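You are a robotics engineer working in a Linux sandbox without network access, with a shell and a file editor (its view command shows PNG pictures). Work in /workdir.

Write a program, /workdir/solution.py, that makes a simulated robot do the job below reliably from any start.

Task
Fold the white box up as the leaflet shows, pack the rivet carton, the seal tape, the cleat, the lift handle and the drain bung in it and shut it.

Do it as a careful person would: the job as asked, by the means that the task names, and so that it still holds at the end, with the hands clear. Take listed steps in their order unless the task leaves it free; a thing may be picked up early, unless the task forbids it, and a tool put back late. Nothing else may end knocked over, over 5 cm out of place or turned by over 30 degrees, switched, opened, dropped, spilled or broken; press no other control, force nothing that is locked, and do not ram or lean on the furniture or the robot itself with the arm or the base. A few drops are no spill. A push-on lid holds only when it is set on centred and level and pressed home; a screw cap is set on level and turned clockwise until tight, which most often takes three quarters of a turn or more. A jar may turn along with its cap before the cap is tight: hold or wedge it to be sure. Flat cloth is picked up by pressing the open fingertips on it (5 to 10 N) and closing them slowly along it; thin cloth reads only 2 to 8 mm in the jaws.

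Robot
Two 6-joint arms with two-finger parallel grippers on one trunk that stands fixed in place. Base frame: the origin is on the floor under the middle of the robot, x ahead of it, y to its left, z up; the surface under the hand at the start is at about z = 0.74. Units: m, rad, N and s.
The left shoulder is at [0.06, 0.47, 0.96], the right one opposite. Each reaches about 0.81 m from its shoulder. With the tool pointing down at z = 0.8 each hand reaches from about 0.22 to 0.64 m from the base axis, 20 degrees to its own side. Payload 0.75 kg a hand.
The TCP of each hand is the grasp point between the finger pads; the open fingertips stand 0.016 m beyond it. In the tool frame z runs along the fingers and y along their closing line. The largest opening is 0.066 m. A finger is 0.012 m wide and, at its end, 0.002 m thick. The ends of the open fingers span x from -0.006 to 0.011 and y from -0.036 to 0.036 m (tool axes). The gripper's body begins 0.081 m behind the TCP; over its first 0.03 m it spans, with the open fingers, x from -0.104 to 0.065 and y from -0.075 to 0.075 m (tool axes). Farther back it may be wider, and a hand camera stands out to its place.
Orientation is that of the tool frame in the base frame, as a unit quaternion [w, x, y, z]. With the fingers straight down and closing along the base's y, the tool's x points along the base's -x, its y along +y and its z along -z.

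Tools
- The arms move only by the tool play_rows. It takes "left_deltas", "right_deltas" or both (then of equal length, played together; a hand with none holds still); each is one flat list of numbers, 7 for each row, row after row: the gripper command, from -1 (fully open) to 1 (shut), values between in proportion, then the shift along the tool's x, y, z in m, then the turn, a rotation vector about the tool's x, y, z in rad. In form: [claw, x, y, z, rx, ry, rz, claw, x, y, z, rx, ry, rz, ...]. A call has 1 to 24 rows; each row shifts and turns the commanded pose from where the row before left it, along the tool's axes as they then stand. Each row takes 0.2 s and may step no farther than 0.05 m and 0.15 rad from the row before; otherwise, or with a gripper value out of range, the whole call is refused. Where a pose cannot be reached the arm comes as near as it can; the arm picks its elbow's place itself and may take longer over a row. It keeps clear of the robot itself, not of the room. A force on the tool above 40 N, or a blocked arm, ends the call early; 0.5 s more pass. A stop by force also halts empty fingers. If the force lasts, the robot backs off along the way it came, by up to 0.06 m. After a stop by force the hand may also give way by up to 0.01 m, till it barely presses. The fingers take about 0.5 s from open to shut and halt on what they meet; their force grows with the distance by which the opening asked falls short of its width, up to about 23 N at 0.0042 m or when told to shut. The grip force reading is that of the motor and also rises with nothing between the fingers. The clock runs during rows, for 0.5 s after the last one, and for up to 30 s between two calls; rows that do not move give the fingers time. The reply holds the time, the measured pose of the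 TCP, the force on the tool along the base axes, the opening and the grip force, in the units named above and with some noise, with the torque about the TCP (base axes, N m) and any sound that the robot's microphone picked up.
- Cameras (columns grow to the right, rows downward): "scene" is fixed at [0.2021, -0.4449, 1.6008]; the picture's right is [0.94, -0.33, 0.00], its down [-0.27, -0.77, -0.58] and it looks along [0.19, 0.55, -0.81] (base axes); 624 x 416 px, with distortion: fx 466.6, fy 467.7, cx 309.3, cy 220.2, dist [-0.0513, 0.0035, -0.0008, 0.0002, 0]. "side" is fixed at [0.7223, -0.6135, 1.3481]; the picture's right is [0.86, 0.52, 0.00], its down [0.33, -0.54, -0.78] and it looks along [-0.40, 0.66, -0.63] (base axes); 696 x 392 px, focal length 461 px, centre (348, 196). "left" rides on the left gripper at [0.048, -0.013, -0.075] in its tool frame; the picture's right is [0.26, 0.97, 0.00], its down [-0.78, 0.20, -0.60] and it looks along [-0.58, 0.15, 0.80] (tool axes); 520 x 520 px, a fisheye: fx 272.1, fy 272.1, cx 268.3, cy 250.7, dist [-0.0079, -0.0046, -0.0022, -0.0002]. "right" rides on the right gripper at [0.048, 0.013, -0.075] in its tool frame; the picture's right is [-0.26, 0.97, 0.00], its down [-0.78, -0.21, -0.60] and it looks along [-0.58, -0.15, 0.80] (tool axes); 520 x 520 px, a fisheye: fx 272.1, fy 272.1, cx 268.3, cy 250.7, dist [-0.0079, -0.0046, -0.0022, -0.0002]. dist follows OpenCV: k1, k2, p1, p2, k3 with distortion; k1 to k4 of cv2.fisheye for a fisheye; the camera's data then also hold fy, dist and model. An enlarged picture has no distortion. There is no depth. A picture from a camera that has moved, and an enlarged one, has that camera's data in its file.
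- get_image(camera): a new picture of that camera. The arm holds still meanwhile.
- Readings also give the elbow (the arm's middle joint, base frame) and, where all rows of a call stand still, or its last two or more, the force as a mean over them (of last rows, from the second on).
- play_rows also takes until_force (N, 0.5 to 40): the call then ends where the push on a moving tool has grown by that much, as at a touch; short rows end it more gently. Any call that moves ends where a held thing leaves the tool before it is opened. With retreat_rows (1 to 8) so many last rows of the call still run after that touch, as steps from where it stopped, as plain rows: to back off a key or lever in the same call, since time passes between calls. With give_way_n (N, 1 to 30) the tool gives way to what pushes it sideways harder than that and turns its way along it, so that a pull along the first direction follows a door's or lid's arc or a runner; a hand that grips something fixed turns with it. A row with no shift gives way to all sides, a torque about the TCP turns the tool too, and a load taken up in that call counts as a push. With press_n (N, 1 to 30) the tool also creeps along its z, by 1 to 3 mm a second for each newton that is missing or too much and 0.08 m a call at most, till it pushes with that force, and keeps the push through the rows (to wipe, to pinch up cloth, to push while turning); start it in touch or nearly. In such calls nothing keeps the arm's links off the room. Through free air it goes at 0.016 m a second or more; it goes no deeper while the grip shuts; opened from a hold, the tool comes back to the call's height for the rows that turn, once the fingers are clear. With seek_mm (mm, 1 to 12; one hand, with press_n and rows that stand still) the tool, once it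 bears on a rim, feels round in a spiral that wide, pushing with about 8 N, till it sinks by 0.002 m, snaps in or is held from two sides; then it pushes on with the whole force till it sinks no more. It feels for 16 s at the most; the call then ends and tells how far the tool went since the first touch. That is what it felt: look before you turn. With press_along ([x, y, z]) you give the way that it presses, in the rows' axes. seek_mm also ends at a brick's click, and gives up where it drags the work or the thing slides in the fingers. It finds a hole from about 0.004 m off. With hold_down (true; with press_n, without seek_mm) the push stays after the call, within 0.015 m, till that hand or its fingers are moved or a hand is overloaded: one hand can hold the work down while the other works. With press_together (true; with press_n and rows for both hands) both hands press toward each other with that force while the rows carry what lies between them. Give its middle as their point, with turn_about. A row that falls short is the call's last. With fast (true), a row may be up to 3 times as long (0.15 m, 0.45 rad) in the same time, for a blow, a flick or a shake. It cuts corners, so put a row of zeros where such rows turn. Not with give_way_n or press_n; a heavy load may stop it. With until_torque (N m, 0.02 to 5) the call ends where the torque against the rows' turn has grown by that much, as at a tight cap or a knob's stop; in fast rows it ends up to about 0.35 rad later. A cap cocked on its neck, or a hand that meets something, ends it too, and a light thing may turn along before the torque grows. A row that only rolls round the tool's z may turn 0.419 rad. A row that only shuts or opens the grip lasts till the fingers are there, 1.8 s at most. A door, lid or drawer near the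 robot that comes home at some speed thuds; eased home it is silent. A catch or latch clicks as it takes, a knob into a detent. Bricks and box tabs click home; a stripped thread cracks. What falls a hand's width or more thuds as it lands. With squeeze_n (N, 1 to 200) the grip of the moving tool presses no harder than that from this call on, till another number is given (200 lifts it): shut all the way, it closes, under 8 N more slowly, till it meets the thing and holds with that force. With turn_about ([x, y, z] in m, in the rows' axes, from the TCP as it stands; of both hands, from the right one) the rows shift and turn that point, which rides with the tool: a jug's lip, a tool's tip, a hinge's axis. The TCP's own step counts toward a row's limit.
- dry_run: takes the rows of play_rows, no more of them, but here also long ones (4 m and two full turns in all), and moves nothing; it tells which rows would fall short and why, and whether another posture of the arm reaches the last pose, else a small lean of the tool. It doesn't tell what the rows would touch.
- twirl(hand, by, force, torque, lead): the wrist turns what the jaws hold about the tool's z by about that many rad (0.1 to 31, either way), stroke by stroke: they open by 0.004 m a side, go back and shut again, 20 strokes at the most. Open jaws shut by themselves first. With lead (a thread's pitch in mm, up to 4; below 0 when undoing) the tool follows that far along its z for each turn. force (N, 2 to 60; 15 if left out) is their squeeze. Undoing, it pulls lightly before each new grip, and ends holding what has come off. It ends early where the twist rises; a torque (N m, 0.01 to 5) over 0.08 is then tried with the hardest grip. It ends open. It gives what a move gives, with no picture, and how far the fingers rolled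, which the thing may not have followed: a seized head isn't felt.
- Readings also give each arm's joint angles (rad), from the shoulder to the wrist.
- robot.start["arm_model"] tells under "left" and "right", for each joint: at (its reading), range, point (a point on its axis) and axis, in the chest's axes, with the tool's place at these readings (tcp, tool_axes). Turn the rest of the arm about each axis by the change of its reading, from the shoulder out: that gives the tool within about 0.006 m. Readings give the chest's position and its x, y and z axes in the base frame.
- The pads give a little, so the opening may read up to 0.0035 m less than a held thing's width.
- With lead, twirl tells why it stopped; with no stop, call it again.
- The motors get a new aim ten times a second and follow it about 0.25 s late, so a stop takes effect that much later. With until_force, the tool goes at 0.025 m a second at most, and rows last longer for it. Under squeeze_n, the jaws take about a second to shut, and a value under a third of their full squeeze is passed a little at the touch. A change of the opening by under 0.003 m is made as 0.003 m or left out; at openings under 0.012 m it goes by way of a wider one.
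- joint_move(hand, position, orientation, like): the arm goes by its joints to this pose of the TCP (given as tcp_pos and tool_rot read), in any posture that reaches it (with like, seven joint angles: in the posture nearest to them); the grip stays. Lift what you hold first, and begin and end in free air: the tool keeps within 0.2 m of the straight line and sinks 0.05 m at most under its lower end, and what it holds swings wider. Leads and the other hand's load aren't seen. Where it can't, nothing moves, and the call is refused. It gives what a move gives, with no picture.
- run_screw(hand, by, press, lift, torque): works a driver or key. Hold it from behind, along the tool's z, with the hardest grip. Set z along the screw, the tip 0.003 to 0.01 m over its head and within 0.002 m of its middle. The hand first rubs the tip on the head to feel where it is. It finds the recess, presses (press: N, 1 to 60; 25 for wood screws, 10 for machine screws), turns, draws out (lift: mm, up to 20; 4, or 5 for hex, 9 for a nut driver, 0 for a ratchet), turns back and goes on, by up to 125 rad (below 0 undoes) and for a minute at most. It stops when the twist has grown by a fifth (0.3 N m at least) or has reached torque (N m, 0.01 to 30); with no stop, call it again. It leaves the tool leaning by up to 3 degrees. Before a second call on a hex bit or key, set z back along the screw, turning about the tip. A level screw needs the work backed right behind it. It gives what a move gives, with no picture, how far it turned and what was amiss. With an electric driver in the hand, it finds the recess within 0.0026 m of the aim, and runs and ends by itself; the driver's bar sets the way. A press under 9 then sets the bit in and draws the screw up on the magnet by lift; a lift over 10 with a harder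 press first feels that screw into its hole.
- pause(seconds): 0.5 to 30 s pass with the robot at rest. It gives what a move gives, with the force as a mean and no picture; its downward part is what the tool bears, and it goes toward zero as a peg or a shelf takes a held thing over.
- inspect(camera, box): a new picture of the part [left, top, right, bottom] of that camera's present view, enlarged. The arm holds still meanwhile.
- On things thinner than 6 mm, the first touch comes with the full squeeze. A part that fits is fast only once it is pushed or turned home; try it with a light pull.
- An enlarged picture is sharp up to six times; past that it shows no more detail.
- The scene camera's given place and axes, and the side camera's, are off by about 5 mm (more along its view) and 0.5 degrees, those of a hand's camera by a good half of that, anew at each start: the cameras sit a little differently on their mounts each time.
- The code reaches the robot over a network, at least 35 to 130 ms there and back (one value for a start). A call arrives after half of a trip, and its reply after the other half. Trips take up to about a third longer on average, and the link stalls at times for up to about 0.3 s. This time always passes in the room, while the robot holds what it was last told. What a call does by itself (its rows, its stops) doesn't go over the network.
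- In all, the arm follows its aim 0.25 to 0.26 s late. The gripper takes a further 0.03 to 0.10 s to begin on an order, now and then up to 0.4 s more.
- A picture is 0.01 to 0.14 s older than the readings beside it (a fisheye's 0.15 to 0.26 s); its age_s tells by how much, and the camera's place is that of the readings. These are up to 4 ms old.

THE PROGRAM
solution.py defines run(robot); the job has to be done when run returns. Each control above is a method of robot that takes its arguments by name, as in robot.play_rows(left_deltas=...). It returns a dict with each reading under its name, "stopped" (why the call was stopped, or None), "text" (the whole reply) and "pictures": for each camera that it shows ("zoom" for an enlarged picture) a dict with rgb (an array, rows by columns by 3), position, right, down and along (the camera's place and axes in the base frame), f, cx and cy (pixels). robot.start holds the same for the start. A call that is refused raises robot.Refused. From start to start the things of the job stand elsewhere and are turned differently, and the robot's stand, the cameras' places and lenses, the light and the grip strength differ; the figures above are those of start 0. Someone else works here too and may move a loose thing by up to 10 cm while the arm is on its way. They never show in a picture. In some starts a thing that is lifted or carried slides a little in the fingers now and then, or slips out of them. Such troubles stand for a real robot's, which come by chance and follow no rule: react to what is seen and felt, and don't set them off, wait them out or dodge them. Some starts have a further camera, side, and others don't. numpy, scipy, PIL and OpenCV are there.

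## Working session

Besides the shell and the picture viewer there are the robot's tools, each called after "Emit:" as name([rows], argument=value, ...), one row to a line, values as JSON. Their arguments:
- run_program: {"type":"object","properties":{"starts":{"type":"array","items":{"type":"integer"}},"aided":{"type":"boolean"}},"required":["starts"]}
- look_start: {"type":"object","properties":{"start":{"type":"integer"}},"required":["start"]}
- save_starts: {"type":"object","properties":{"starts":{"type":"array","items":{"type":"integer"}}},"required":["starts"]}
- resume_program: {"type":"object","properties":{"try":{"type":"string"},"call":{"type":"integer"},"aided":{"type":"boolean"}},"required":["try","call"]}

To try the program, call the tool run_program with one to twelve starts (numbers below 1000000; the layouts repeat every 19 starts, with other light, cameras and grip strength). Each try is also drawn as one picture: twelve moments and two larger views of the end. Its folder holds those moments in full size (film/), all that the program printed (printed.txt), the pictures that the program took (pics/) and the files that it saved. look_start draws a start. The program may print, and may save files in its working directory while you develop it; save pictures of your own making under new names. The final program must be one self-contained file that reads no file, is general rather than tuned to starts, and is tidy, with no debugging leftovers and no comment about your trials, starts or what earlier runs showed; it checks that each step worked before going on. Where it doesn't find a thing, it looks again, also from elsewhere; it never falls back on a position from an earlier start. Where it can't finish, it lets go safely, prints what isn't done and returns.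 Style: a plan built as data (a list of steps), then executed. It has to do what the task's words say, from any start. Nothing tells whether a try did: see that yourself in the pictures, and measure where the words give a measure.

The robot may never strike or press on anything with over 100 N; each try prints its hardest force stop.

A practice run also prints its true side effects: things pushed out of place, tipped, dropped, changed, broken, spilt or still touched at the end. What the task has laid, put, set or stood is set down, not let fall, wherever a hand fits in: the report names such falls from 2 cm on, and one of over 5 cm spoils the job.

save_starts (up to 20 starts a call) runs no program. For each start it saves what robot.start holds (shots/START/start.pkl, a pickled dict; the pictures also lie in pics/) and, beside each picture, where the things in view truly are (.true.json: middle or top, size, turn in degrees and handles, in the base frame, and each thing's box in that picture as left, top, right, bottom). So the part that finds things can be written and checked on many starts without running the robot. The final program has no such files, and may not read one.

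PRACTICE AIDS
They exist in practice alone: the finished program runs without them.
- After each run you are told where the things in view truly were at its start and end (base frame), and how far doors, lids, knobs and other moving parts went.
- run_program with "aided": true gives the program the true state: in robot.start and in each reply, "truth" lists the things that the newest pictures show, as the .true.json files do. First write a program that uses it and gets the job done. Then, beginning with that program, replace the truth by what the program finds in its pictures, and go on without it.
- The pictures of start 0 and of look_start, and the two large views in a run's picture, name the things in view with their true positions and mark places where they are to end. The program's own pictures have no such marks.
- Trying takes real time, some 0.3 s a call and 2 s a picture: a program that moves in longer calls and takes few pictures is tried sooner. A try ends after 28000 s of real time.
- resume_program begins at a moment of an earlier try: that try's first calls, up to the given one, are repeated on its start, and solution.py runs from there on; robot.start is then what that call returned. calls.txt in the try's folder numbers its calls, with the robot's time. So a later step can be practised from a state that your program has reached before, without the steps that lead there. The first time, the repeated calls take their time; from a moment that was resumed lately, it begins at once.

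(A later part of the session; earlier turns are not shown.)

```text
Done: raise the front wall
Done: roll the inner wall over
Done: press the tabs home
Done: lift the lid off the table
Done: fold the far wing
Done: crease the far wing
Done: fold the near wing
Done: crease the near wing
Done: fold the flap
Done: bring the tray near the things
Done: pack the rivet carton
Done: pack the seal tape
Done: pack the cleat
Done: pack the lift handle
Done: pack the drain bung
Done: shut the lid
Done: take the hands away

start 328: the program ran to its end; ended at 1050 s after 561 calls; force stops 0; side effects: none; picture: runs/109_start328/film.png
truly, at the start (base frame, m): white box middle [0.388, 0.142, 0.741], turned -21.0 degrees; rivet carton middle [0.361, -0.146, 0.75], turned 108.0 degrees; white box inside top [0.389, 0.144, 0.743], turned -21.0 degrees; seal tape middle [0.649, -0.194, 0.749], turned -98.0 degrees; cleat middle [0.51, -0.297, 0.749], turned 33.0 degrees; lift handle middle [0.499, -0.057, 0.75], turned 178.0 degrees; drain bung middle [0.538, -0.183, 0.75], turned 31.0 degrees; white box front wall middle [0.352, 0.048, 0.741], turned to -0.0 degrees (shut 90.0, open 0.0); white box left side middle [0.27, 0.187, 0.741], turned to 0.0 degrees (shut 90.0, open 0.0); white box wall top middle [0.342, 0.022, 0.741], turned to -0.0 degrees (shut 90.0, open 0.0); white box left front ear middle [0.234, 0.091, 0.741], turned to -0.0 degrees (shut 90.0, open 0.0); white box inner wall middle [0.333, -0.004, 0.741], turned to -0.0 degrees (shut 90.0, open 0.0); white box back wall middle [0.424, 0.237, 0.741], turned to -0.0 degrees (shut 90.0, open 0.0); white box left back ear middle [0.305, 0.281, 0.741], turned to 0.0 degrees (shut 90.0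, open 0.0); white box right side middle [0.506, 0.098, 0.741], turned to 0.0 degrees (shut 90.0, open 0.0); white box right front ear middle [0.47, 0.002, 0.741], turned to -0.0 degrees (shut 90.0, open 0.0)
truly, at the end (base frame, m): white box middle [0.368, 0.083, 0.741], turned -10.0 degrees; rivet carton middle [0.396, 0.077, 0.753], turned -100.0 degrees; white box inside top [0.368, 0.085, 0.743], turned -10.0 degrees; seal tape middle [0.341, 0.058, 0.752], turned -29.0 degrees; lift handle middle [0.434, 0.069, 0.753], turned -100.0 degrees; drain bung middle [0.353, 0.116, 0.753], turned 80.0 degrees; lamp rocker middle [0.42, -0.38, 0.759], turned -87.0 degrees; lamp rocker middle [0.42, -0.436, 0.759], turned -94.0 degrees; lamp rocker middle [0.42, -0.492, 0.759], turned -88.0 degrees; horn rocker middle [0.42, -0.548, 0.759], turned -92.0 degrees; voltmeter middle [0.505, -0.395, 0.754], turned -86.0 degrees; power outlet barrel middle [0.505, -0.47, 0.76], turned -90.0 degrees; white box left back ear middle [0.307, 0.168, 0.766], turned to 89.4 degrees (shut 90.0, open 0.0); main switch grip middle [0.505, -0.538, 0.756], turned -96.0 degrees; white box back wall middle [0.381, 0.16, 0.766], turned to 87.5 degrees (shut 90.0, open 0.0); cube relay middle [0.58, -0.405, 0.758], turned -85.0 degrees
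truly, parts that move: white box front wall turns from 90 (shut) to 0 (open) degrees: -0 at the start, -1.2 to 90.6 on the way, 89.4 at the end; white box left side turns from 90 (shut) to 0 (open) degrees: 0 at the start, 0 to 150.3 on the way, 89.9 at the end; white box wall top turns from 90 (shut) to 0 (open) degrees: -0 at the start, -0.1 to 97.5 on the way, 91.3 at the end; white box left front ear turns from 90 (shut) to 0 (open) degrees: -0 at the start, -34.2 to 153.2 on the way, 89.6 at the end; white box inner wall turns from 90 (shut) to 0 (open) degrees: -0 at the start, -0 to 109.6 on the way, 87.9 at the end; white box back wall turns from 90 (shut) to 0 (open) degrees: -0 at the start, -1 to 90.5 on the way, 87.5 at the end; white box left back ear turns from 90 (shut) to 0 (open) degrees: 0 at the start, -34.7 to 153.6 on the way, 89.4 at the end; white box right side turns from 90 (shut) to 0 (open) degrees: 0 at the start, 0 to 146.4 on the way, 89.7 at the end
Done: find the blank and the things
Done: fold the far side up
Done: fold the near side up
Done: fold the near back ear in
Done: fold the far back ear in
Done: fold the far front ear in
Done: fold the near front ear in
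Done: raise the front wall
Done: roll the inner wall over
Done: press the tabs home
Done: lift the lid off the table
Done: fold the far wing
Done: crease the far wing
Done: fold the near wing
Done: crease the near wing
Done: fold the flap
Done: bring the tray near the things
Done: pack the rivet carton
Done: pack the seal tape
Done: pack the cleat
Done: pack the lift handle
Done: pack the drain bung
Done: shut the lid
Done: take the hands away

start 329: the program ran to its end; ended at 933 s after 510 calls; force stops 0; side effects: none; picture: runs/109_start329/film.png
truly, at the start (base frame, m): white box middle [0.401, 0.099, 0.741], turned 8.0 degrees; rivet carton middle [0.508, -0.193, 0.75], turned 93.0 degrees; white box inside top [0.401, 0.1, 0.743], turned 8.0 degrees; seal tape middle [0.632, -0.188, 0.749], turned -16.0 degrees; cleat middle [0.434, -0.168, 0.749], turned -54.0 degrees; lift handle middle [0.326, -0.335, 0.75], turned -167.0 degrees; drain bung middle [0.341, -0.163, 0.75], turned -19.0 degrees; voltmeter middle [0.455, -0.445, 0.754], turned -86.0 degrees; cube relay middle [0.53, -0.455, 0.758], turned -85.0 degrees; lamp rocker middle [0.37, -0.43, 0.759], turned -87.0 degrees; lamp rocker middle [0.37, -0.486, 0.759], turned -94.0 degrees; power outlet barrel middle [0.455, -0.52, 0.76], turned -90.0 degrees; cube relay middle [0.53, -0.521, 0.758], turned -93.0 degrees; white box left side middle [0.276, 0.082, 0.741], turned to 0.0 degrees (shut 90.0, open 0.0); white box front wall middle [0.414, -0.002, 0.741], turned to -0.0 degrees (shut 90.0, open 0.0); white box left front ear middle [0.29, -0.02, 0.741], turned to -0.0 degrees (shut 90.0, open 0.0)
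truly, at the end (base frame, m): white box middle [0.362, 0.071, 0.741], turned -9.0 degrees; rivet carton middle [0.39, 0.062, 0.753], turned 82.0 degrees; white box inside top [0.362, 0.073, 0.743], turned -9.0 degrees; seal tape middle [0.331, 0.049, 0.752], turned 70.0 degrees; cleat middle [0.298, 0.078, 0.752], turned -98.0 degrees; lift handle middle [0.427, 0.057, 0.753], turned 82.0 degrees; drain bung middle [0.344, 0.104, 0.753], turned 83.0 degrees; lamp rocker middle [0.37, -0.43, 0.759], turned -87.0 degrees; lamp rocker middle [0.37, -0.486, 0.759], turned -94.0 degrees; lamp rocker middle [0.37, -0.542, 0.759], turned -88.0 degrees; voltmeter middle [0.455, -0.445, 0.754], turned -86.0 degrees; power outlet barrel middle [0.455, -0.52, 0.76], turned -90.0 degrees; horn rocker middle [0.37, -0.598, 0.759], turned -92.0 degrees; cube relay middle [0.53, -0.455, 0.758], turned -85.0 degrees; main switch grip middle [0.455, -0.588, 0.756], turned -96.0 degrees; cube relay middle [0.53, -0.521, 0.758], turned -93.0 degrees
truly, parts that move: white box left side turns from 90 (shut) to 0 (open) degrees: 0 at the start, 0 to 151 on the way, 90 at the end; white box front wall turns from 90 (shut) to 0 (open) degrees: -0 at the start, -2.8 to 90.6 on the way, 89.4 at the end; white box left front ear turns from 90 (shut) to 0 (open) degrees: -0 at the start, -36.9 to 153.3 on the way, 89.6 at the end; white box lid flap turns from 90 (shut) to 0 (open) degrees: 0 at the start, -12.3 to 117.4 on the way, 85.4 at the end; white box left lid wing turns from 90 (shut) to 0 (open) degrees: 0 at the start, 0 to 166.5 on the way, 94.6 at the end; white box lid turns from 90 (shut) to 0 (open) degrees: 0 at the start, -6.1 to 94.3 on the way, 94.3 at the end; white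 box back wall turns from 90 (shut) to 0 (open) degrees: -0 at the start, -1 to 90.5 on the way, 87.6 at the end; white box right back ear turns from 90 (shut) to 0 (open) degrees: 0 at the start, -28.1 to 153.9 on the way, 89.4 at the end
Done: find the blank and the things
Done: fold the far side up
Done: fold the near side up
Done: fold the near back ear in
Done: fold the far back ear in
Done: fold the far front ear in
Done: fold the near front ear in
Done: raise the front wall
Done: roll the inner wall over
Done: press the tabs home
Done: lift the lid off the table
Done: fold the far wing
Done: crease the far wing
Done: fold the near wing
Done: crease the near wing
Done: fold the flap
Done: bring the tray near the things
Done: pack the rivet carton
Done: pack the seal tape
Done: pack the cleat
Done: pack the lift handle
Done: pack the drain bung
Done: shut the lid
Done: take the hands away

start 330: the program ran to its end; ended at 939 s after 527 calls; force stops 0; side effects: none; picture: runs/109_start330/film.png
truly, at the start (base frame, m): white box middle [0.354, 0.163, 0.741], turned 20.0 degrees; rivet carton middle [0.525, -0.121, 0.75], turned 4.0 degrees; white box inside top [0.353, 0.165, 0.743], turned 20.0 degrees; seal tape middle [0.54, -0.244, 0.749], turned -53.0 degrees; cleat middle [0.602, -0.03, 0.749], turned 145.0 degrees; lift handle middle [0.435, -0.082, 0.75], turned -31.0 degrees; drain bung middle [0.323, -0.115, 0.75], turned 19.0 degrees; lamp rocker middle [0.37, -0.33, 0.759], turned -87.0 degrees; voltmeter middle [0.455, -0.345, 0.754], turned -86.0 degrees; white box inner wall middle [0.406, 0.016, 0.741], turned to -0.0 degrees (shut 90.0, open 0.0); lamp rocker middle [0.37, -0.386, 0.759], turned -94.0 degrees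; white box wall top middle [0.397, 0.042, 0.741], turned to -0.0 degrees (shut 90.0, open 0.0); white box left front ear middle [0.269, 0.025, 0.741], turned to -0.0 degrees (shut 90.0, open 0.0); white box left side middle [0.235, 0.121, 0.741], turned to 0.0 degrees (shut 90.0, open 0.0); cube relay middle [0.53, -0.355, 0.758], turned -85.0 degrees; white box front wall middle [0.388, 0.068, 0.741], turned to -0.0 degrees (shut 90.0, open 0.0)
truly, at the end (base frame, m): white box middle [0.33, 0.061, 0.741], turned 4.0 degrees; rivet carton middle [0.359, 0.068, 0.753], turned 95.0 degrees; white box inside top [0.33, 0.063, 0.743], turned 4.0 degrees; seal tape middle [0.312, 0.037, 0.752], turned 167.0 degrees; cleat middle [0.266, 0.054, 0.752], turned -86.0 degrees; lift handle middle [0.397, 0.067, 0.753], turned -86.0 degrees; drain bung middle [0.305, 0.088, 0.753], turned 94.0 degrees; lamp rocker middle [0.37, -0.386, 0.759], turned -94.0 degrees; lamp rocker middle [0.37, -0.442, 0.759], turned -88.0 degrees; lamp rocker middle [0.37, -0.33, 0.759], turned -87.0 degrees; horn rocker middle [0.37, -0.498, 0.759], turned -92.0 degrees; power outlet barrel middle [0.455, -0.42, 0.76], turned -90.0 degrees; voltmeter middle [0.455, -0.345, 0.754], turned -86.0 degrees; main switch grip middle [0.455, -0.488, 0.756], turned -96.0 degrees; cube relay middle [0.53, -0.421, 0.758], turned -93.0 degrees; cube relay middle [0.53, -0.355, 0.758], turned -85.0 degrees
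truly, parts that move: white box inner wall turns from 90 (shut) to 0 (open) degrees: -0 at the start, -0 to 110.4 on the way, 91 at the end; white box wall top turns from 90 (shut) to 0 (open) degrees: -0 at the start, -0.1 to 97.4 on the way, 88.1 at the end; white box left front ear turns from 90 (shut) to 0 (open) degrees: -0 at the start, -31 to 154.6 on the way, 89.6 at the end; white box left side turns from 90 (shut) to 0 (open) degrees: 0 at the start, 0 to 149.4 on the way, 89.7 at the end; white box front wall turns from 90 (shut) to 0 (open) degrees: -0 at the start, -1.7 to 90.6 on the way, 89.4 at the end; white box lid flap turns from 90 (shut) to 0 (open) degrees: 0 at the start, -13.2 to 117.5 on the way, 86.1 at the end; white box lid turns from 90 (shut) to 0 (open) degrees: -0 at the start, -6.5 to 93.6 on the way, 93.6 at the end; white box left lid wing turns from 90 (shut) to 0 (open) degrees: 0 at the start, 0 to 166.2 on the way, 94 at the end
Done: find the blank and the things
Done: fold the far side up
Done: fold the near side up
Done: fold the near back ear in
Done: fold the far back ear in
Done: fold the far front ear in
Done: fold the near front ear in
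Done: raise the front wall
Done: roll the inner wall over
Done: press the tabs home
Done: lift the lid off the table
Done: fold the far wing
Done: crease the far wing
Done: fold the near wing
Done: crease the near wing
Done: fold the flap
Done: bring the tray near the things
Done: pack the rivet carton
Done: pack the seal tape
Done: pack the cleat
Done: pack the lift handle
Done: pack the drain bung
Done: shut the lid
Done: take the hands away

start 331: the program ran to its end; ended at 1015 s after 561 calls; force stops 0; side effects: none; picture: runs/109_start331/film.png
truly, at the start (base frame, m): white box middle [0.414, 0.066, 0.741], turned -7.0 degrees; rivet carton middle [0.511, -0.313, 0.75], turned 100.0 degrees; white box inside top [0.415, 0.068, 0.743], turned -7.0 degrees; seal tape middle [0.511, -0.202, 0.749], turned 89.0 degrees; cleat middle [0.635, -0.118, 0.749], turned 175.0 degrees; lift handle middle [0.582, -0.198, 0.75], turned 102.0 degrees; drain bung middle [0.419, -0.19, 0.75], turned 17.0 degrees; white box left side middle [0.289, 0.081, 0.741], turned to 0.0 degrees (shut 90.0, open 0.0); white box left front ear middle [0.277, -0.021, 0.741], turned to -0.0 degrees (shut 90.0, open 0.0); lamp rocker middle [0.37, -0.38, 0.759], turned -87.0 degrees; white box left back ear middle [0.301, 0.181, 0.741], turned to 0.0 degrees (shut 90.0, open 0.0); white box front wall middle [0.402, -0.035, 0.741], turned to -0.0 degrees (shut 90.0, open 0.0); white box wall top middle [0.399, -0.062, 0.741], turned to -0.0 degrees (shut 90.0, open 0.0); voltmeter middle [0.455, -0.395, 0.754], turned -86.0 degrees; lamp rocker middle [0.37, -0.436, 0.759], turned -94.0 degrees; white box inner wall middle [0.396, -0.089, 0.741], turned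 to -0.0 degrees (shut 90.0, open 0.0)
truly, at the end (base frame, m): white box middle [0.368, 0.07, 0.741], turned -9.0 degrees; rivet carton middle [0.396, 0.064, 0.753], turned 82.0 degrees; white box inside top [0.368, 0.072, 0.743], turned -9.0 degrees; lamp rocker middle [0.37, -0.38, 0.759], turned -87.0 degrees; lamp rocker middle [0.37, -0.436, 0.759], turned -94.0 degrees; lamp rocker middle [0.37, -0.492, 0.759], turned -88.0 degrees; horn rocker middle [0.37, -0.548, 0.759], turned -92.0 degrees; voltmeter middle [0.455, -0.395, 0.754], turned -86.0 degrees; power outlet barrel middle [0.455, -0.47, 0.76], turned -90.0 degrees; main switch grip middle [0.455, -0.538, 0.756], turned -96.0 degrees; cube relay middle [0.53, -0.405, 0.758], turned -85.0 degrees; cube relay middle [0.53, -0.471, 0.758], turned -93.0 degrees; white box left back ear middle [0.305, 0.154, 0.766], turned to 89.4 degrees (shut 90.0, open 0.0); white box back wall middle [0.379, 0.147, 0.766], turned to 87.6 degrees (shut 90.0, open 0.0); white box left lid wing middle [0.273, 0.09, 0.769], turned to 92.4 degrees (shut 90.0, open 0.0)
truly, parts that move: white box left side turns from 90 (shut) to 0 (open) degrees: 0 at the start, 0 to 149.3 on the way, 89.3 at the end; white box left front ear turns from 90 (shut) to 0 (open) degrees: -0 at the start, -30.8 to 152.8 on the way, 89.6 at the end; white box left back ear turns from 90 (shut) to 0 (open) degrees: 0 at the start, -31.2 to 154.6 on the way, 89.4 at the end; white box front wall turns from 90 (shut) to 0 (open) degrees: -0 at the start, -2.2 to 90.6 on the way, 89.4 at the end; white box wall top turns from 90 (shut) to 0 (open) degrees: -0 at the start, -0.1 to 97.3 on the way, 91.4 at the end; white box inner wall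 turns from 90 (shut) to 0 (open) degrees: -0 at the start, -0 to 108.7 on the way, 87.7 at the end; white box left lid wing turns from 90 (shut) to 0 (open) degrees: 0 at the start, 0 to 163.7 on the way, 92.4 at the end; white box lid flap turns from 90 (shut) to 0 (open) degrees: 0 at the start, -12.6 to 117.2 on the way, 85 at the end
Done: find the blank and the things
Done: fold the far side up
Done: fold the near side up
Done: fold the near back ear in
Done: fold the far back ear in
Done: fold the far front ear in
Done: fold the near front ear in
Done: raise the front wall
Done: roll the inner wall over
Done: press the tabs home
Done: lift the lid off the table
Done: fold the far wing
Done: crease the far wing
Done: fold the near wing
Done: crease the near wing
Done: fold the flap
Done: bring the tray near the things
Done: pack the rivet carton
Done: pack the seal tape
Done: pack the cleat
Done: pack the lift handle
Done: pack the drain bung
Done: shut the lid
Done: take the hands away

start 332: the program ran to its end; ended at 1200 s after 656 calls; force stops 0; side effects: none; picture: runs/109_start332/film.png
truly, at the start (base frame, m): white box middle [0.275, 0.279, 0.741], turned -27.0 degrees; rivet carton middle [0.364, -0.12, 0.75], turned 20.0 degrees; white box inside top [0.276, 0.28, 0.743], turned -27.0 degrees; seal tape middle [0.525, -0.033, 0.749], turned 166.0 degrees; cleat middle [0.623, 0.073, 0.749], turned -3.0 degrees; lift handle middle [0.476, 0.068, 0.75], turned 15.0 degrees; drain bung middle [0.353, 0.027, 0.75], turned 4.0 degrees; lamp rocker middle [0.32, -0.18, 0.759], turned -87.0 degrees; voltmeter middle [0.405, -0.195, 0.754], turned -86.0 degrees; lamp rocker middle [0.32, -0.236, 0.759], turned -94.0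 degrees; white box right front ear middle [0.342, 0.13, 0.741], turned to -0.0 degrees (shut 90.0, open 0.0); cube relay middle [0.48, -0.205, 0.758], turned -85.0 degrees; white box back wall middle [0.321, 0.369, 0.741], turned to -0.0 degrees (shut 90.0, open 0.0); power outlet barrel middle [0.405, -0.27, 0.76], turned -90.0 degrees; white box right back ear middle [0.433, 0.312, 0.741], turned to 0.0 degrees (shut 90.0, open 0.0); white box right side middle [0.388, 0.222, 0.741], turned to 0.0 degrees (shut 90.0, open 0.0)
truly, at the end (base frame, m): white box middle [0.338, 0.204, 0.741], turned 12.0 degrees; rivet carton middle [0.366, 0.214, 0.753], turned -76.0 degrees; white box inside top [0.338, 0.206, 0.743], turned 12.0 degrees; seal tape middle [0.323, 0.173, 0.752], turned -45.0 degrees; cleat middle [0.277, 0.187, 0.752], turned 101.0 degrees; lift handle middle [0.404, 0.219, 0.753], turned -78.0 degrees; drain bung middle [0.309, 0.228, 0.753], turned 101.0 degrees; horn rocker middle [0.32, -0.348, 0.759], turned -92.0 degrees; lamp rocker middle [0.32, -0.292, 0.759], turned -88.0 degrees; main switch grip middle [0.405, -0.338, 0.756], turned -96.0 degrees; lamp rocker middle [0.32, -0.236, 0.759], turned -94.0 degrees; white box back wall middle [0.321, 0.28, 0.766], turned to 87.6 degrees (shut 90.0, open 0.0); power outlet barrel middle [0.405, -0.27, 0.76], turned -90.0 degrees; white box left back ear middle [0.25, 0.26, 0.766], turned to 89.4 degrees (shut 90.0, open 0.0); white box right back ear middle [0.395, 0.292, 0.766], turned to 89.4 degrees (shut 90.0, open 0.0); white box lid middle [0.336, 0.211, 0.788], turned to 94.5 degrees (shut 90.0, open 0.0)
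truly, parts that move: white box right front ear turns from 90 (shut) to 0 (open) degrees: -0 at the start, -33.1 to 153.3 on the way, 89.6 at the end; white box back wall turns from 90 (shut) to 0 (open) degrees: -0 at the start, -1.1 to 90.5 on the way, 87.6 at the end; white box right back ear turns from 90 (shut) to 0 (open) degrees: 0 at the start, -33.6 to 153.8 on the way, 89.4 at the end; white box right side turns from 90 (shut) to 0 (open) degrees: 0 at the start, 0 to 149.9 on the way, 89.1 at the end; white box left back ear turns from 90 (shut) to 0 (open) degrees: 0 at the start, -40.7 to 154.3 on the way, 89.4 at the end; white box left lid wing turns from 90 (shut) to 0 (open) degrees: 0 at the start, 0 to 165.9 on the way, 95.2 at the end; white box lid turns from 90 (shut) to 0 (open) degrees: 0 at the start, -8.7 to 94.5 on the way, 94.5 at the end; white box right lid wing turns from 90 (shut) to 0 (open) degrees: 0 at the start, 0 to 163.2 on the way, 92.6 at the end
Done: find the blank and the things
Done: fold the far side up
Done: fold the near side up
Done: fold the near back ear in
Done: fold the far back ear in
Done: fold the far front ear in
Done: fold the near front ear in
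Done: raise the front wall
Done: roll the inner wall over
Done: press the tabs home
Done: lift the lid off the table
Done: fold the far wing
Done: crease the far wing
Done: fold the near wing
Done: crease the near wing (attempt 2)
Done: fold the flap
Done: bring the tray near the things
Done: pack the rivet carton
Done: pack the seal tape
Done: pack the cleat
Done: pack the lift handle
Done: pack the drain bung
Done: shut the lid
Done: take the hands away

start 334: the program ran to its end; ended at 983 s after 536 calls; force stops 0; side effects: none; picture: runs/109_start334/film.png
truly, at the start (base frame, m): white box middle [0.436, 0.242, 0.741], turned 36.0 degrees; rivet carton middle [0.559, 0.044, 0.75], turned -89.0 degrees; white box inside top [0.435, 0.244, 0.743], turned 36.0 degrees; seal tape middle [0.622, -0.07, 0.749], turned -14.0 degrees; cleat middle [0.489, -0.026, 0.749], turned 74.0 degrees; lift handle middle [0.269, 0.052, 0.75], turned -88.0 degrees; drain bung middle [0.295, -0.041, 0.75], turned -7.0 degrees; lamp rocker middle [0.37, -0.23, 0.759], turned -87.0 degrees; white box left side middle [0.334, 0.168, 0.741], turned to 0.0 degrees (shut 90.0, open 0.0); lamp rocker middle [0.37, -0.286, 0.759], turned -94.0 degrees; voltmeter middle [0.455, -0.245, 0.754], turned -86.0 degrees; white box left back ear middle [0.275, 0.249, 0.741], turned to 0.0 degrees (shut 90.0, open 0.0); white box left front ear middle [0.395, 0.085, 0.741], turned to -0.0 degrees (shut 90.0, open 0.0); white box back wall middle [0.376, 0.324, 0.741], turned to -0.0 degrees (shut 90.0, open 0.0); white box front wall middle [0.496, 0.161, 0.741], turned to -0.0 degrees (shut 90.0, open 0.0); white box wall top middle [0.512, 0.138, 0.741],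 turned to -0.0 degrees (shut 90.0, open 0.0)
truly, at the end (base frame, m): white box middle [0.419, 0.146, 0.741], turned 12.0 degrees; rivet carton middle [0.448, 0.153, 0.753], turned 102.0 degrees; white box inside top [0.419, 0.148, 0.743], turned 12.0 degrees; seal tape middle [0.403, 0.123, 0.752], turned 145.0 degrees; cleat middle [0.355, 0.137, 0.752], turned 101.0 degrees; lift handle middle [0.486, 0.158, 0.753], turned 103.0 degrees; drain bung middle [0.395, 0.173, 0.759], turned 104.0 degrees; horn rocker middle [0.37, -0.398, 0.759], turned -92.0 degrees; lamp rocker middle [0.37, -0.342, 0.759], turned -88.0 degrees; lamp rocker middle [0.37, -0.286, 0.759], turned -94.0 degrees; main switch grip middle [0.455, -0.388, 0.756], turned -96.0 degrees; lamp rocker middle [0.37, -0.23, 0.759], turned -87.0 degrees; power outlet barrel middle [0.455, -0.32, 0.76], turned -90.0 degrees; voltmeter middle [0.455, -0.245, 0.754], turned -86.0 degrees; white box left back ear middle [0.331, 0.202, 0.766], turned to 89.4 degrees (shut 90.0, open 0.0); white box back wall middle [0.403, 0.222, 0.766], turned to 87.6 degrees (shut 90.0, open 0.0)
truly, parts that move: white box left side turns from 90 (shut) to 0 (open) degrees: 0 at the start, 0 to 150.6 on the way, 89.4 at the end; white box left back ear turns from 90 (shut) to 0 (open) degrees: 0 at the start, -35.9 to 154.7 on the way, 89.4 at the end; white box left front ear turns from 90 (shut) to 0 (open) degrees: -0 at the start, -35.4 to 153 on the way, 89.6 at the end; white box back wall turns from 90 (shut) to 0 (open) degrees: -0 at the start, -1 to 90.5 on the way, 87.6 at the end; white box front wall turns from 90 (shut) to 0 (open) degrees: -0 at the start, -2.2 to 90.6 on the way, 89.4 at the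 end; white box wall top turns from 90 (shut) to 0 (open) degrees: -0 at the start, -0.1 to 97.3 on the way, 91.3 at the end; white box lid flap turns from 90 (shut) to 0 (open) degrees: 0 at the start, -14 to 116.8 on the way, 85.3 at the end; white box lid turns from 90 (shut) to 0 (open) degrees: 0 at the start, -7.1 to 94.4 on the way, 94.4 at the end
Done: find the blank and the things
Done: fold the far side up
Done: fold the near side up
Done: fold the near back ear in
Done: fold the far back ear in
Done: fold the far front ear in
Done: fold the near front ear in
Done: raise the front wall
Done: roll the inner wall over
Done: press the tabs home
Done: lift the lid off the table
Done: fold the far wing
Done: crease the far wing
Done: fold the near wing
Done: crease the near wing
Done: fold the flap
Done: bring the tray near the things
Done: pack the rivet carton
Done: pack the seal tape
Done: pack the cleat
Done: pack the lift handle
Done: pack the drain bung
Done: shut the lid
Done: take the hands away

start 338: the program ran to its end; ended at 1010 s after 545 calls; force stops 0; side effects: none; picture: runs/109_start338/film.png
truly, at the start (base frame, m): white box middle [0.329, 0.251, 0.741], turned 28.0 degrees; rivet carton middle [0.441, -0.058, 0.75], turned -123.0 degrees; white box inside top [0.328, 0.252, 0.743], turned 28.0 degrees; seal tape middle [0.401, -0.154, 0.749], turned -178.0 degrees; cleat middle [0.583, -0.077, 0.749], turned 124.0 degrees; lift handle middle [0.28, -0.141, 0.75], turned -32.0 degrees; drain bung middle [0.281, -0.037, 0.75], turned 15.0 degrees; white box front wall middle [0.376, 0.161, 0.741], turned to -0.0 degrees (shut 90.0, open 0.0); white box left front ear middle [0.265, 0.101, 0.741], turned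 to -0.0 degrees (shut 90.0, open 0.0); white box wall top middle [0.389, 0.136, 0.741], turned to -0.0 degrees (shut 90.0, open 0.0); white box inner wall middle [0.401, 0.112, 0.741], turned to -0.0 degrees (shut 90.0, open 0.0); white box left side middle [0.217, 0.192, 0.741], turned to 0.0 degrees (shut 90.0, open 0.0); lamp rocker middle [0.32, -0.28, 0.759], turned -87.0 degrees; voltmeter middle [0.405, -0.295, 0.754], turned -86.0 degrees; white box right front ear middle [0.488, 0.219, 0.741], turned to -0.0 degrees (shut 90.0, open 0.0); lamp rocker middle [0.32, -0.336, 0.759], turned -94.0 degrees
truly, at the end (base frame, m): white box middle [0.345, 0.106, 0.741], turned -12.0 degrees; rivet carton middle [0.374, 0.097, 0.753], turned -101.0 degrees; white box inside top [0.345, 0.107, 0.743], turned -12.0 degrees; seal tape middle [0.319, 0.084, 0.752], turned -103.0 degrees; cleat middle [0.284, 0.116, 0.752], turned 79.0 degrees; lift handle middle [0.41, 0.091, 0.753], turned -101.0 degrees; drain bung middle [0.328, 0.139, 0.753], turned 78.0 degrees; lamp rocker middle [0.32, -0.392, 0.759], turned -88.0 degrees; horn rocker middle [0.32, -0.448, 0.759], turned -92.0 degrees; lamp rocker middle [0.32, -0.336, 0.759], turned -94.0 degrees; lamp rocker middle [0.32, -0.28, 0.759], turned -87.0 degrees; power outlet barrel middle [0.405, -0.37, 0.76], turned -90.0 degrees; main switch grip middle [0.405, -0.438, 0.756], turned -96.0 degrees; voltmeter middle [0.405, -0.295, 0.754], turned -86.0 degrees; cube relay middle [0.48, -0.371, 0.758], turned -93.0 degrees; cube relay middle [0.48, -0.305, 0.758], turned -85.0 degrees
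truly, parts that move: white box front wall turns from 90 (shut) to 0 (open) degrees: -0 at the start, -2.2 to 90.5 on the way, 89.4 at the end; white box left front ear turns from 90 (shut) to 0 (open) degrees: -0 at the start, -32 to 154.5 on the way, 89.6 at the end; white box wall top turns from 90 (shut) to 0 (open) degrees: -0 at the start, -0.1 to 97.5 on the way, 87.2 at the end; white box inner wall turns from 90 (shut) to 0 (open) degrees: -0 at the start, -0 to 110.5 on the way, 92 at the end; white box left side turns from 90 (shut) to 0 (open) degrees: 0 at the start, 0 to 149.7 on the way, 90.1 at the end; white box right front ear turns from 90 (shut) to 0 (open) degrees: -0 at the start, -31.6 to 152.8 on the way, 89.6 at the end; white box lid turns from 90 (shut) to 0 (open) degrees: -0 at the start, -6.2 to 93.8 on the way, 93.8 at the end; white box back wall turns from 90 (shut) to 0 (open) degrees: -0 at the start, -1 to 90.5 on the way, 87.5 at the end
Done: find the blank and the things
Done: fold the far side up
Done: fold the near side up
Done: fold the near back ear in
Done: fold the far back ear in
Done: fold the far front ear in
Done: fold the near front ear in
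Done: raise the front wall
Done: roll the inner wall over
Done: press the tabs home
Done: lift the lid off the table
Done: fold the far wing
Done: crease the far wing
Done: fold the near wing
Done: crease the near wing
Done: fold the flap
Done: bring the tray near the things
Done: pack the rivet carton
Done: pack the seal tape
Done: pack the cleat
Done: pack the lift handle
Done: pack the drain bung
Done: shut the lid
Done: take the hands away
```

```bash
cd /workdir; cmp solution.py /tmp/solution_109.py && echo same; ls -d runs/109*; ls runs/109_start325 runs/109_start325/film | head -40; ls runs/109_start325/pics | tail -8; cat dev/mont.py
```

```text
same
runs/109_start325
runs/109_start326
runs/109_start327
runs/109_start328
runs/109_start329
runs/109_start330
runs/109_start331
runs/109_start332
runs/109_start334
runs/109_start338
runs/109_start325:
calls.txt
film
film.png
pics
printed.txt
solution.py

runs/109_start325/film:
00_0s.png
01_41s.png
02_66s.png
03_120s.png
04_170s.png
05_218s.png
06_308s.png
07_390s.png
08_539s.png
09_741s.png
10_824s.png
11_952s.png
548_zoom.json
548_zoom.png
564_zoom.json
564_zoom.png
565_left.json
565_left.png
566_zoom.json
566_zoom.png
import sys,cv2,numpy as np,os
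def mont(ims,cols,h=400,out='pics/a.png',names=None):
    o=[]
    for k,i in enumerate(ims):
        n=None
        if isinstance(i,str): n=os.path.basename(i)[:-4]; i=cv2.imread(i)
        if names: n=names[k]
        i=cv2.resize(i,(int(round(i.shape[1]*h/i.shape[0])),h),interpolation=cv2.INTER_AREA if h<i.shape[0] else cv2.INTER_CUBIC)
        if n: cv2.putText(i,n,(4,16),0,0.5,(0,0,0),3); cv2.putText(i,n,(4,16),0,0.5,(0,255,255),1)
        o.append(i)
    rows=[np.hstack(o[k:k+cols]) for k in range(0,len(o),cols)]
    W=max(r.shape[1] for r in rows)
    cv2.imwrite(out,np.vstack([np.pad(r,((0,0),(0,W-r.shape[1]),(0,0))) for r in rows]))
if __name__=='__main__': mont(sys.argv[3:],int(sys.argv[1]),int(sys.argv[2]))
```

```bash
cd /workdir; fs=""; for d in runs/109_start*; do fs="$fs $d/film/$(ls $d/film | tail -1)"; done; python3 - $fs <<'E'
import sys; sys.path.insert(0,'dev')
from mont import mont
import cv2
print(cv2.imread(sys.argv[1]).shape)
mont(sys.argv[1:],3,420,names=[f.split('/')[1] for f in sys.argv[1:]])
E
```

```text
(400, 640, 3)
```

View /workdir/pics/a.png

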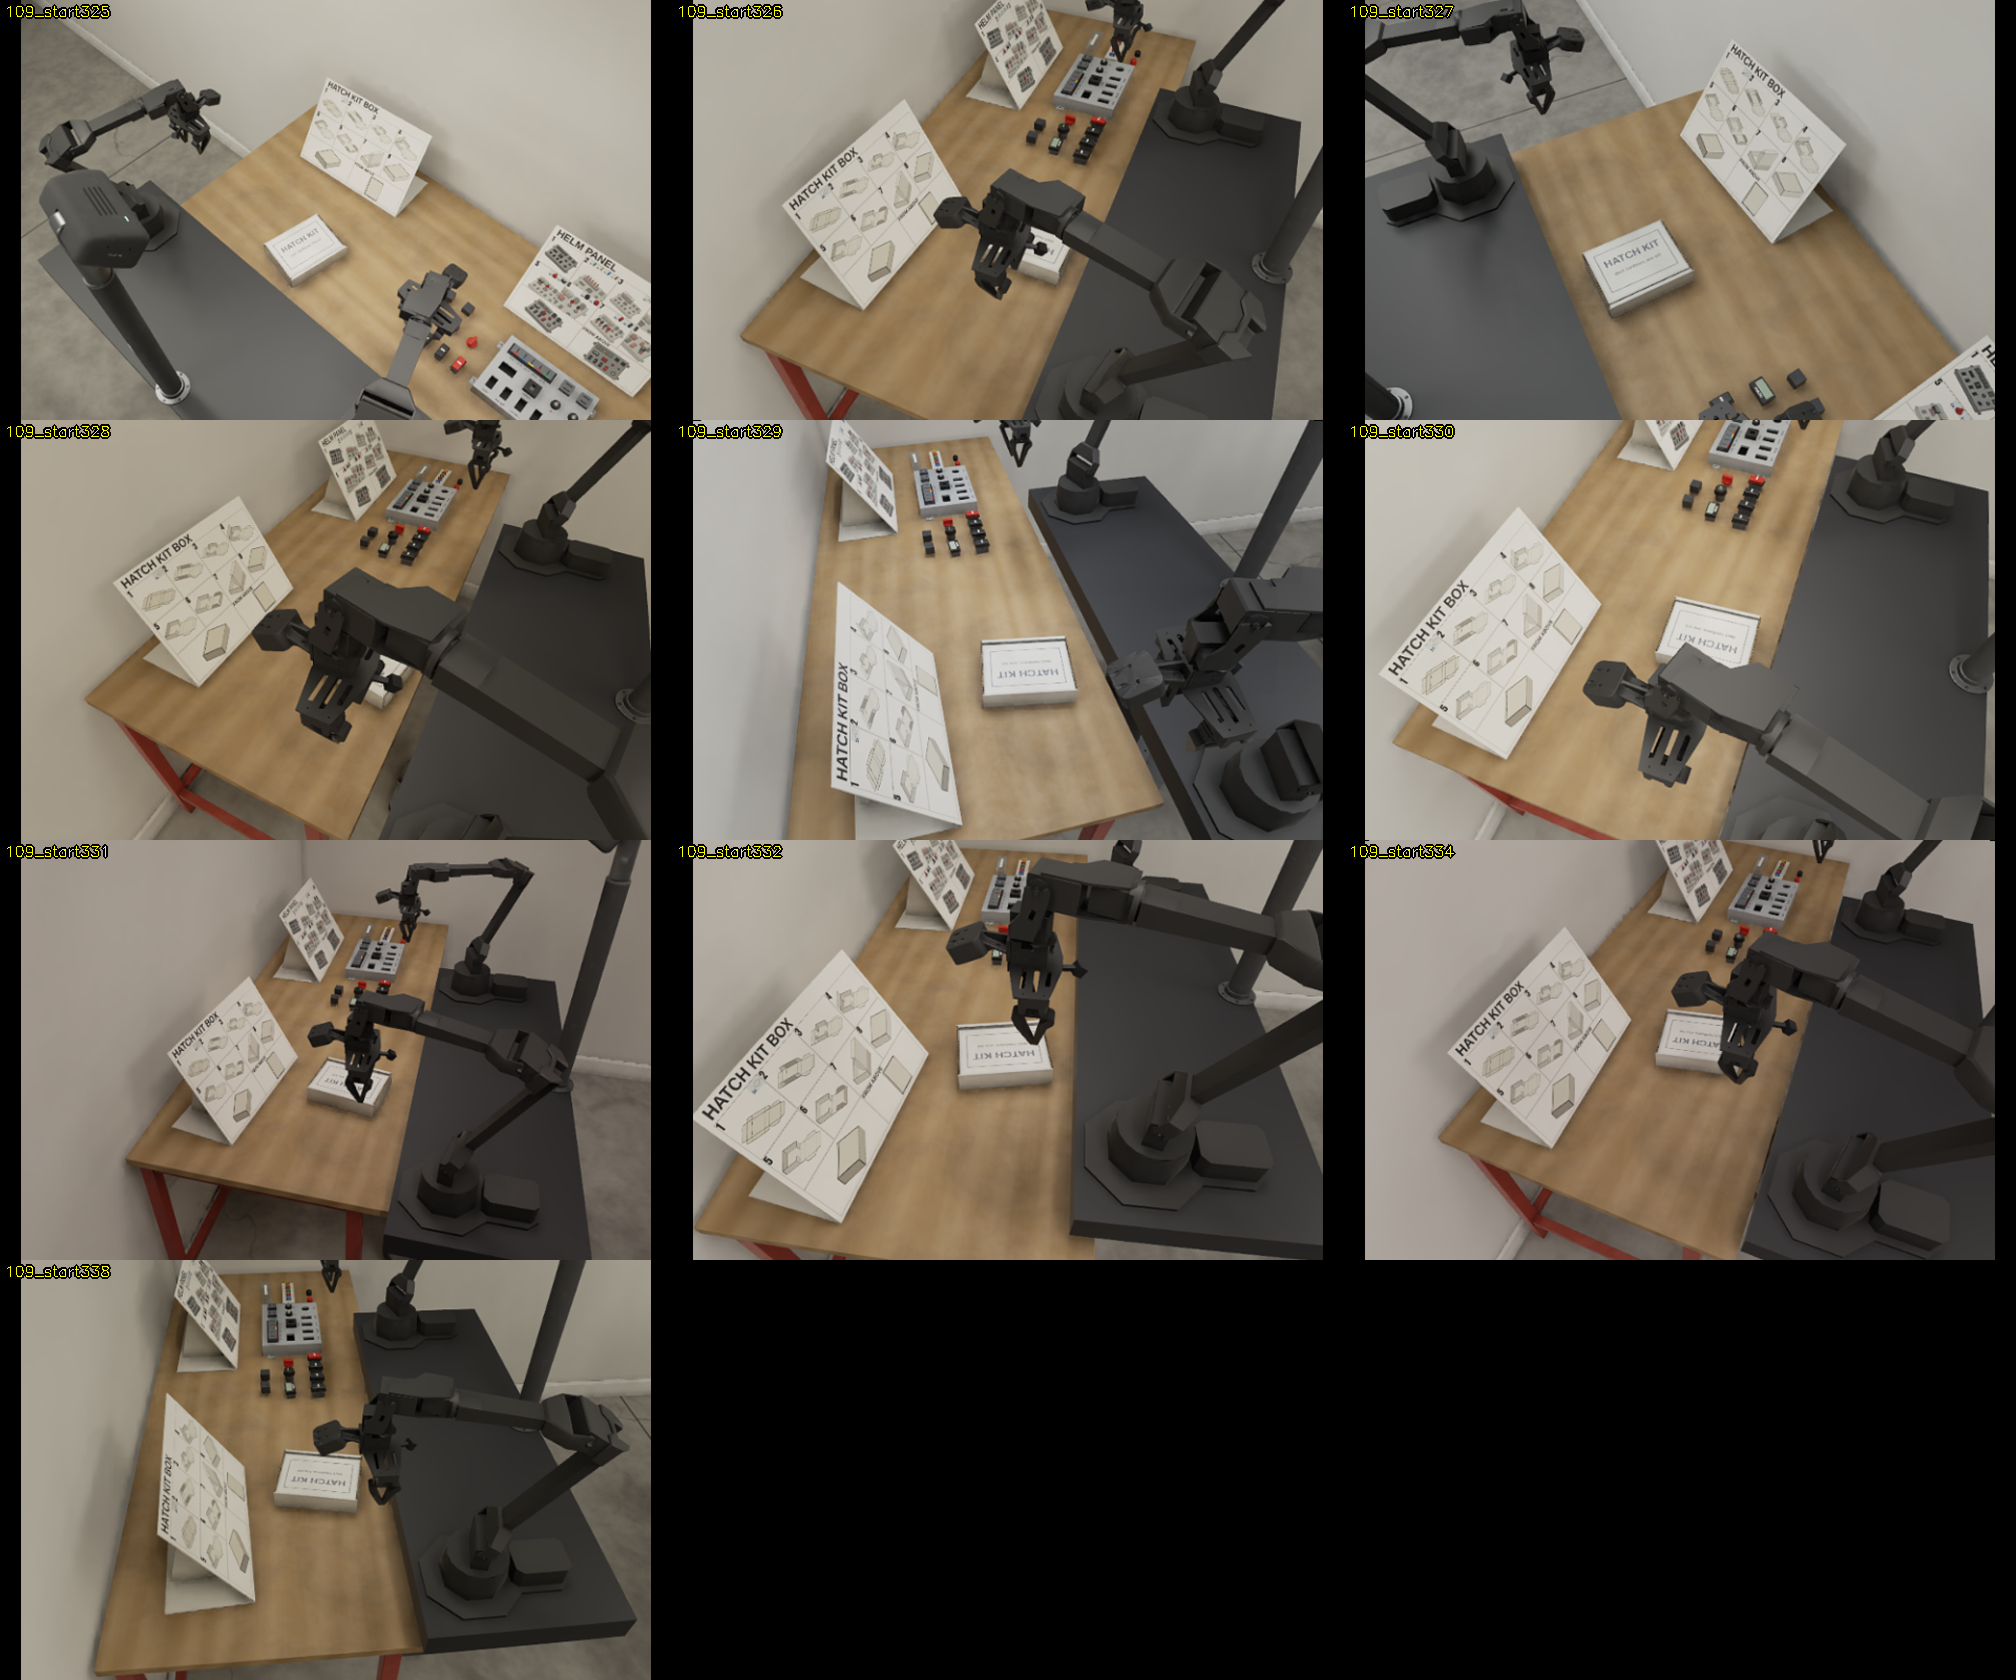

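```bash
cd /workdir; fs=""; for d in runs/109_start*; do fs="$fs $d/pics/$(ls $d/pics | grep zoom.png | sort -n | tail -1)"; done; python3 - $fs <<'E'
import sys; sys.path.insert(0,'dev')
from mont import mont
import cv2
print(cv2.imread(sys.argv[1]).shape)
mont(sys.argv[1:],4,340,names=[f.split('/')[1] for f in sys.argv[1:]])
E
```

```text
(392, 696, 3)
```

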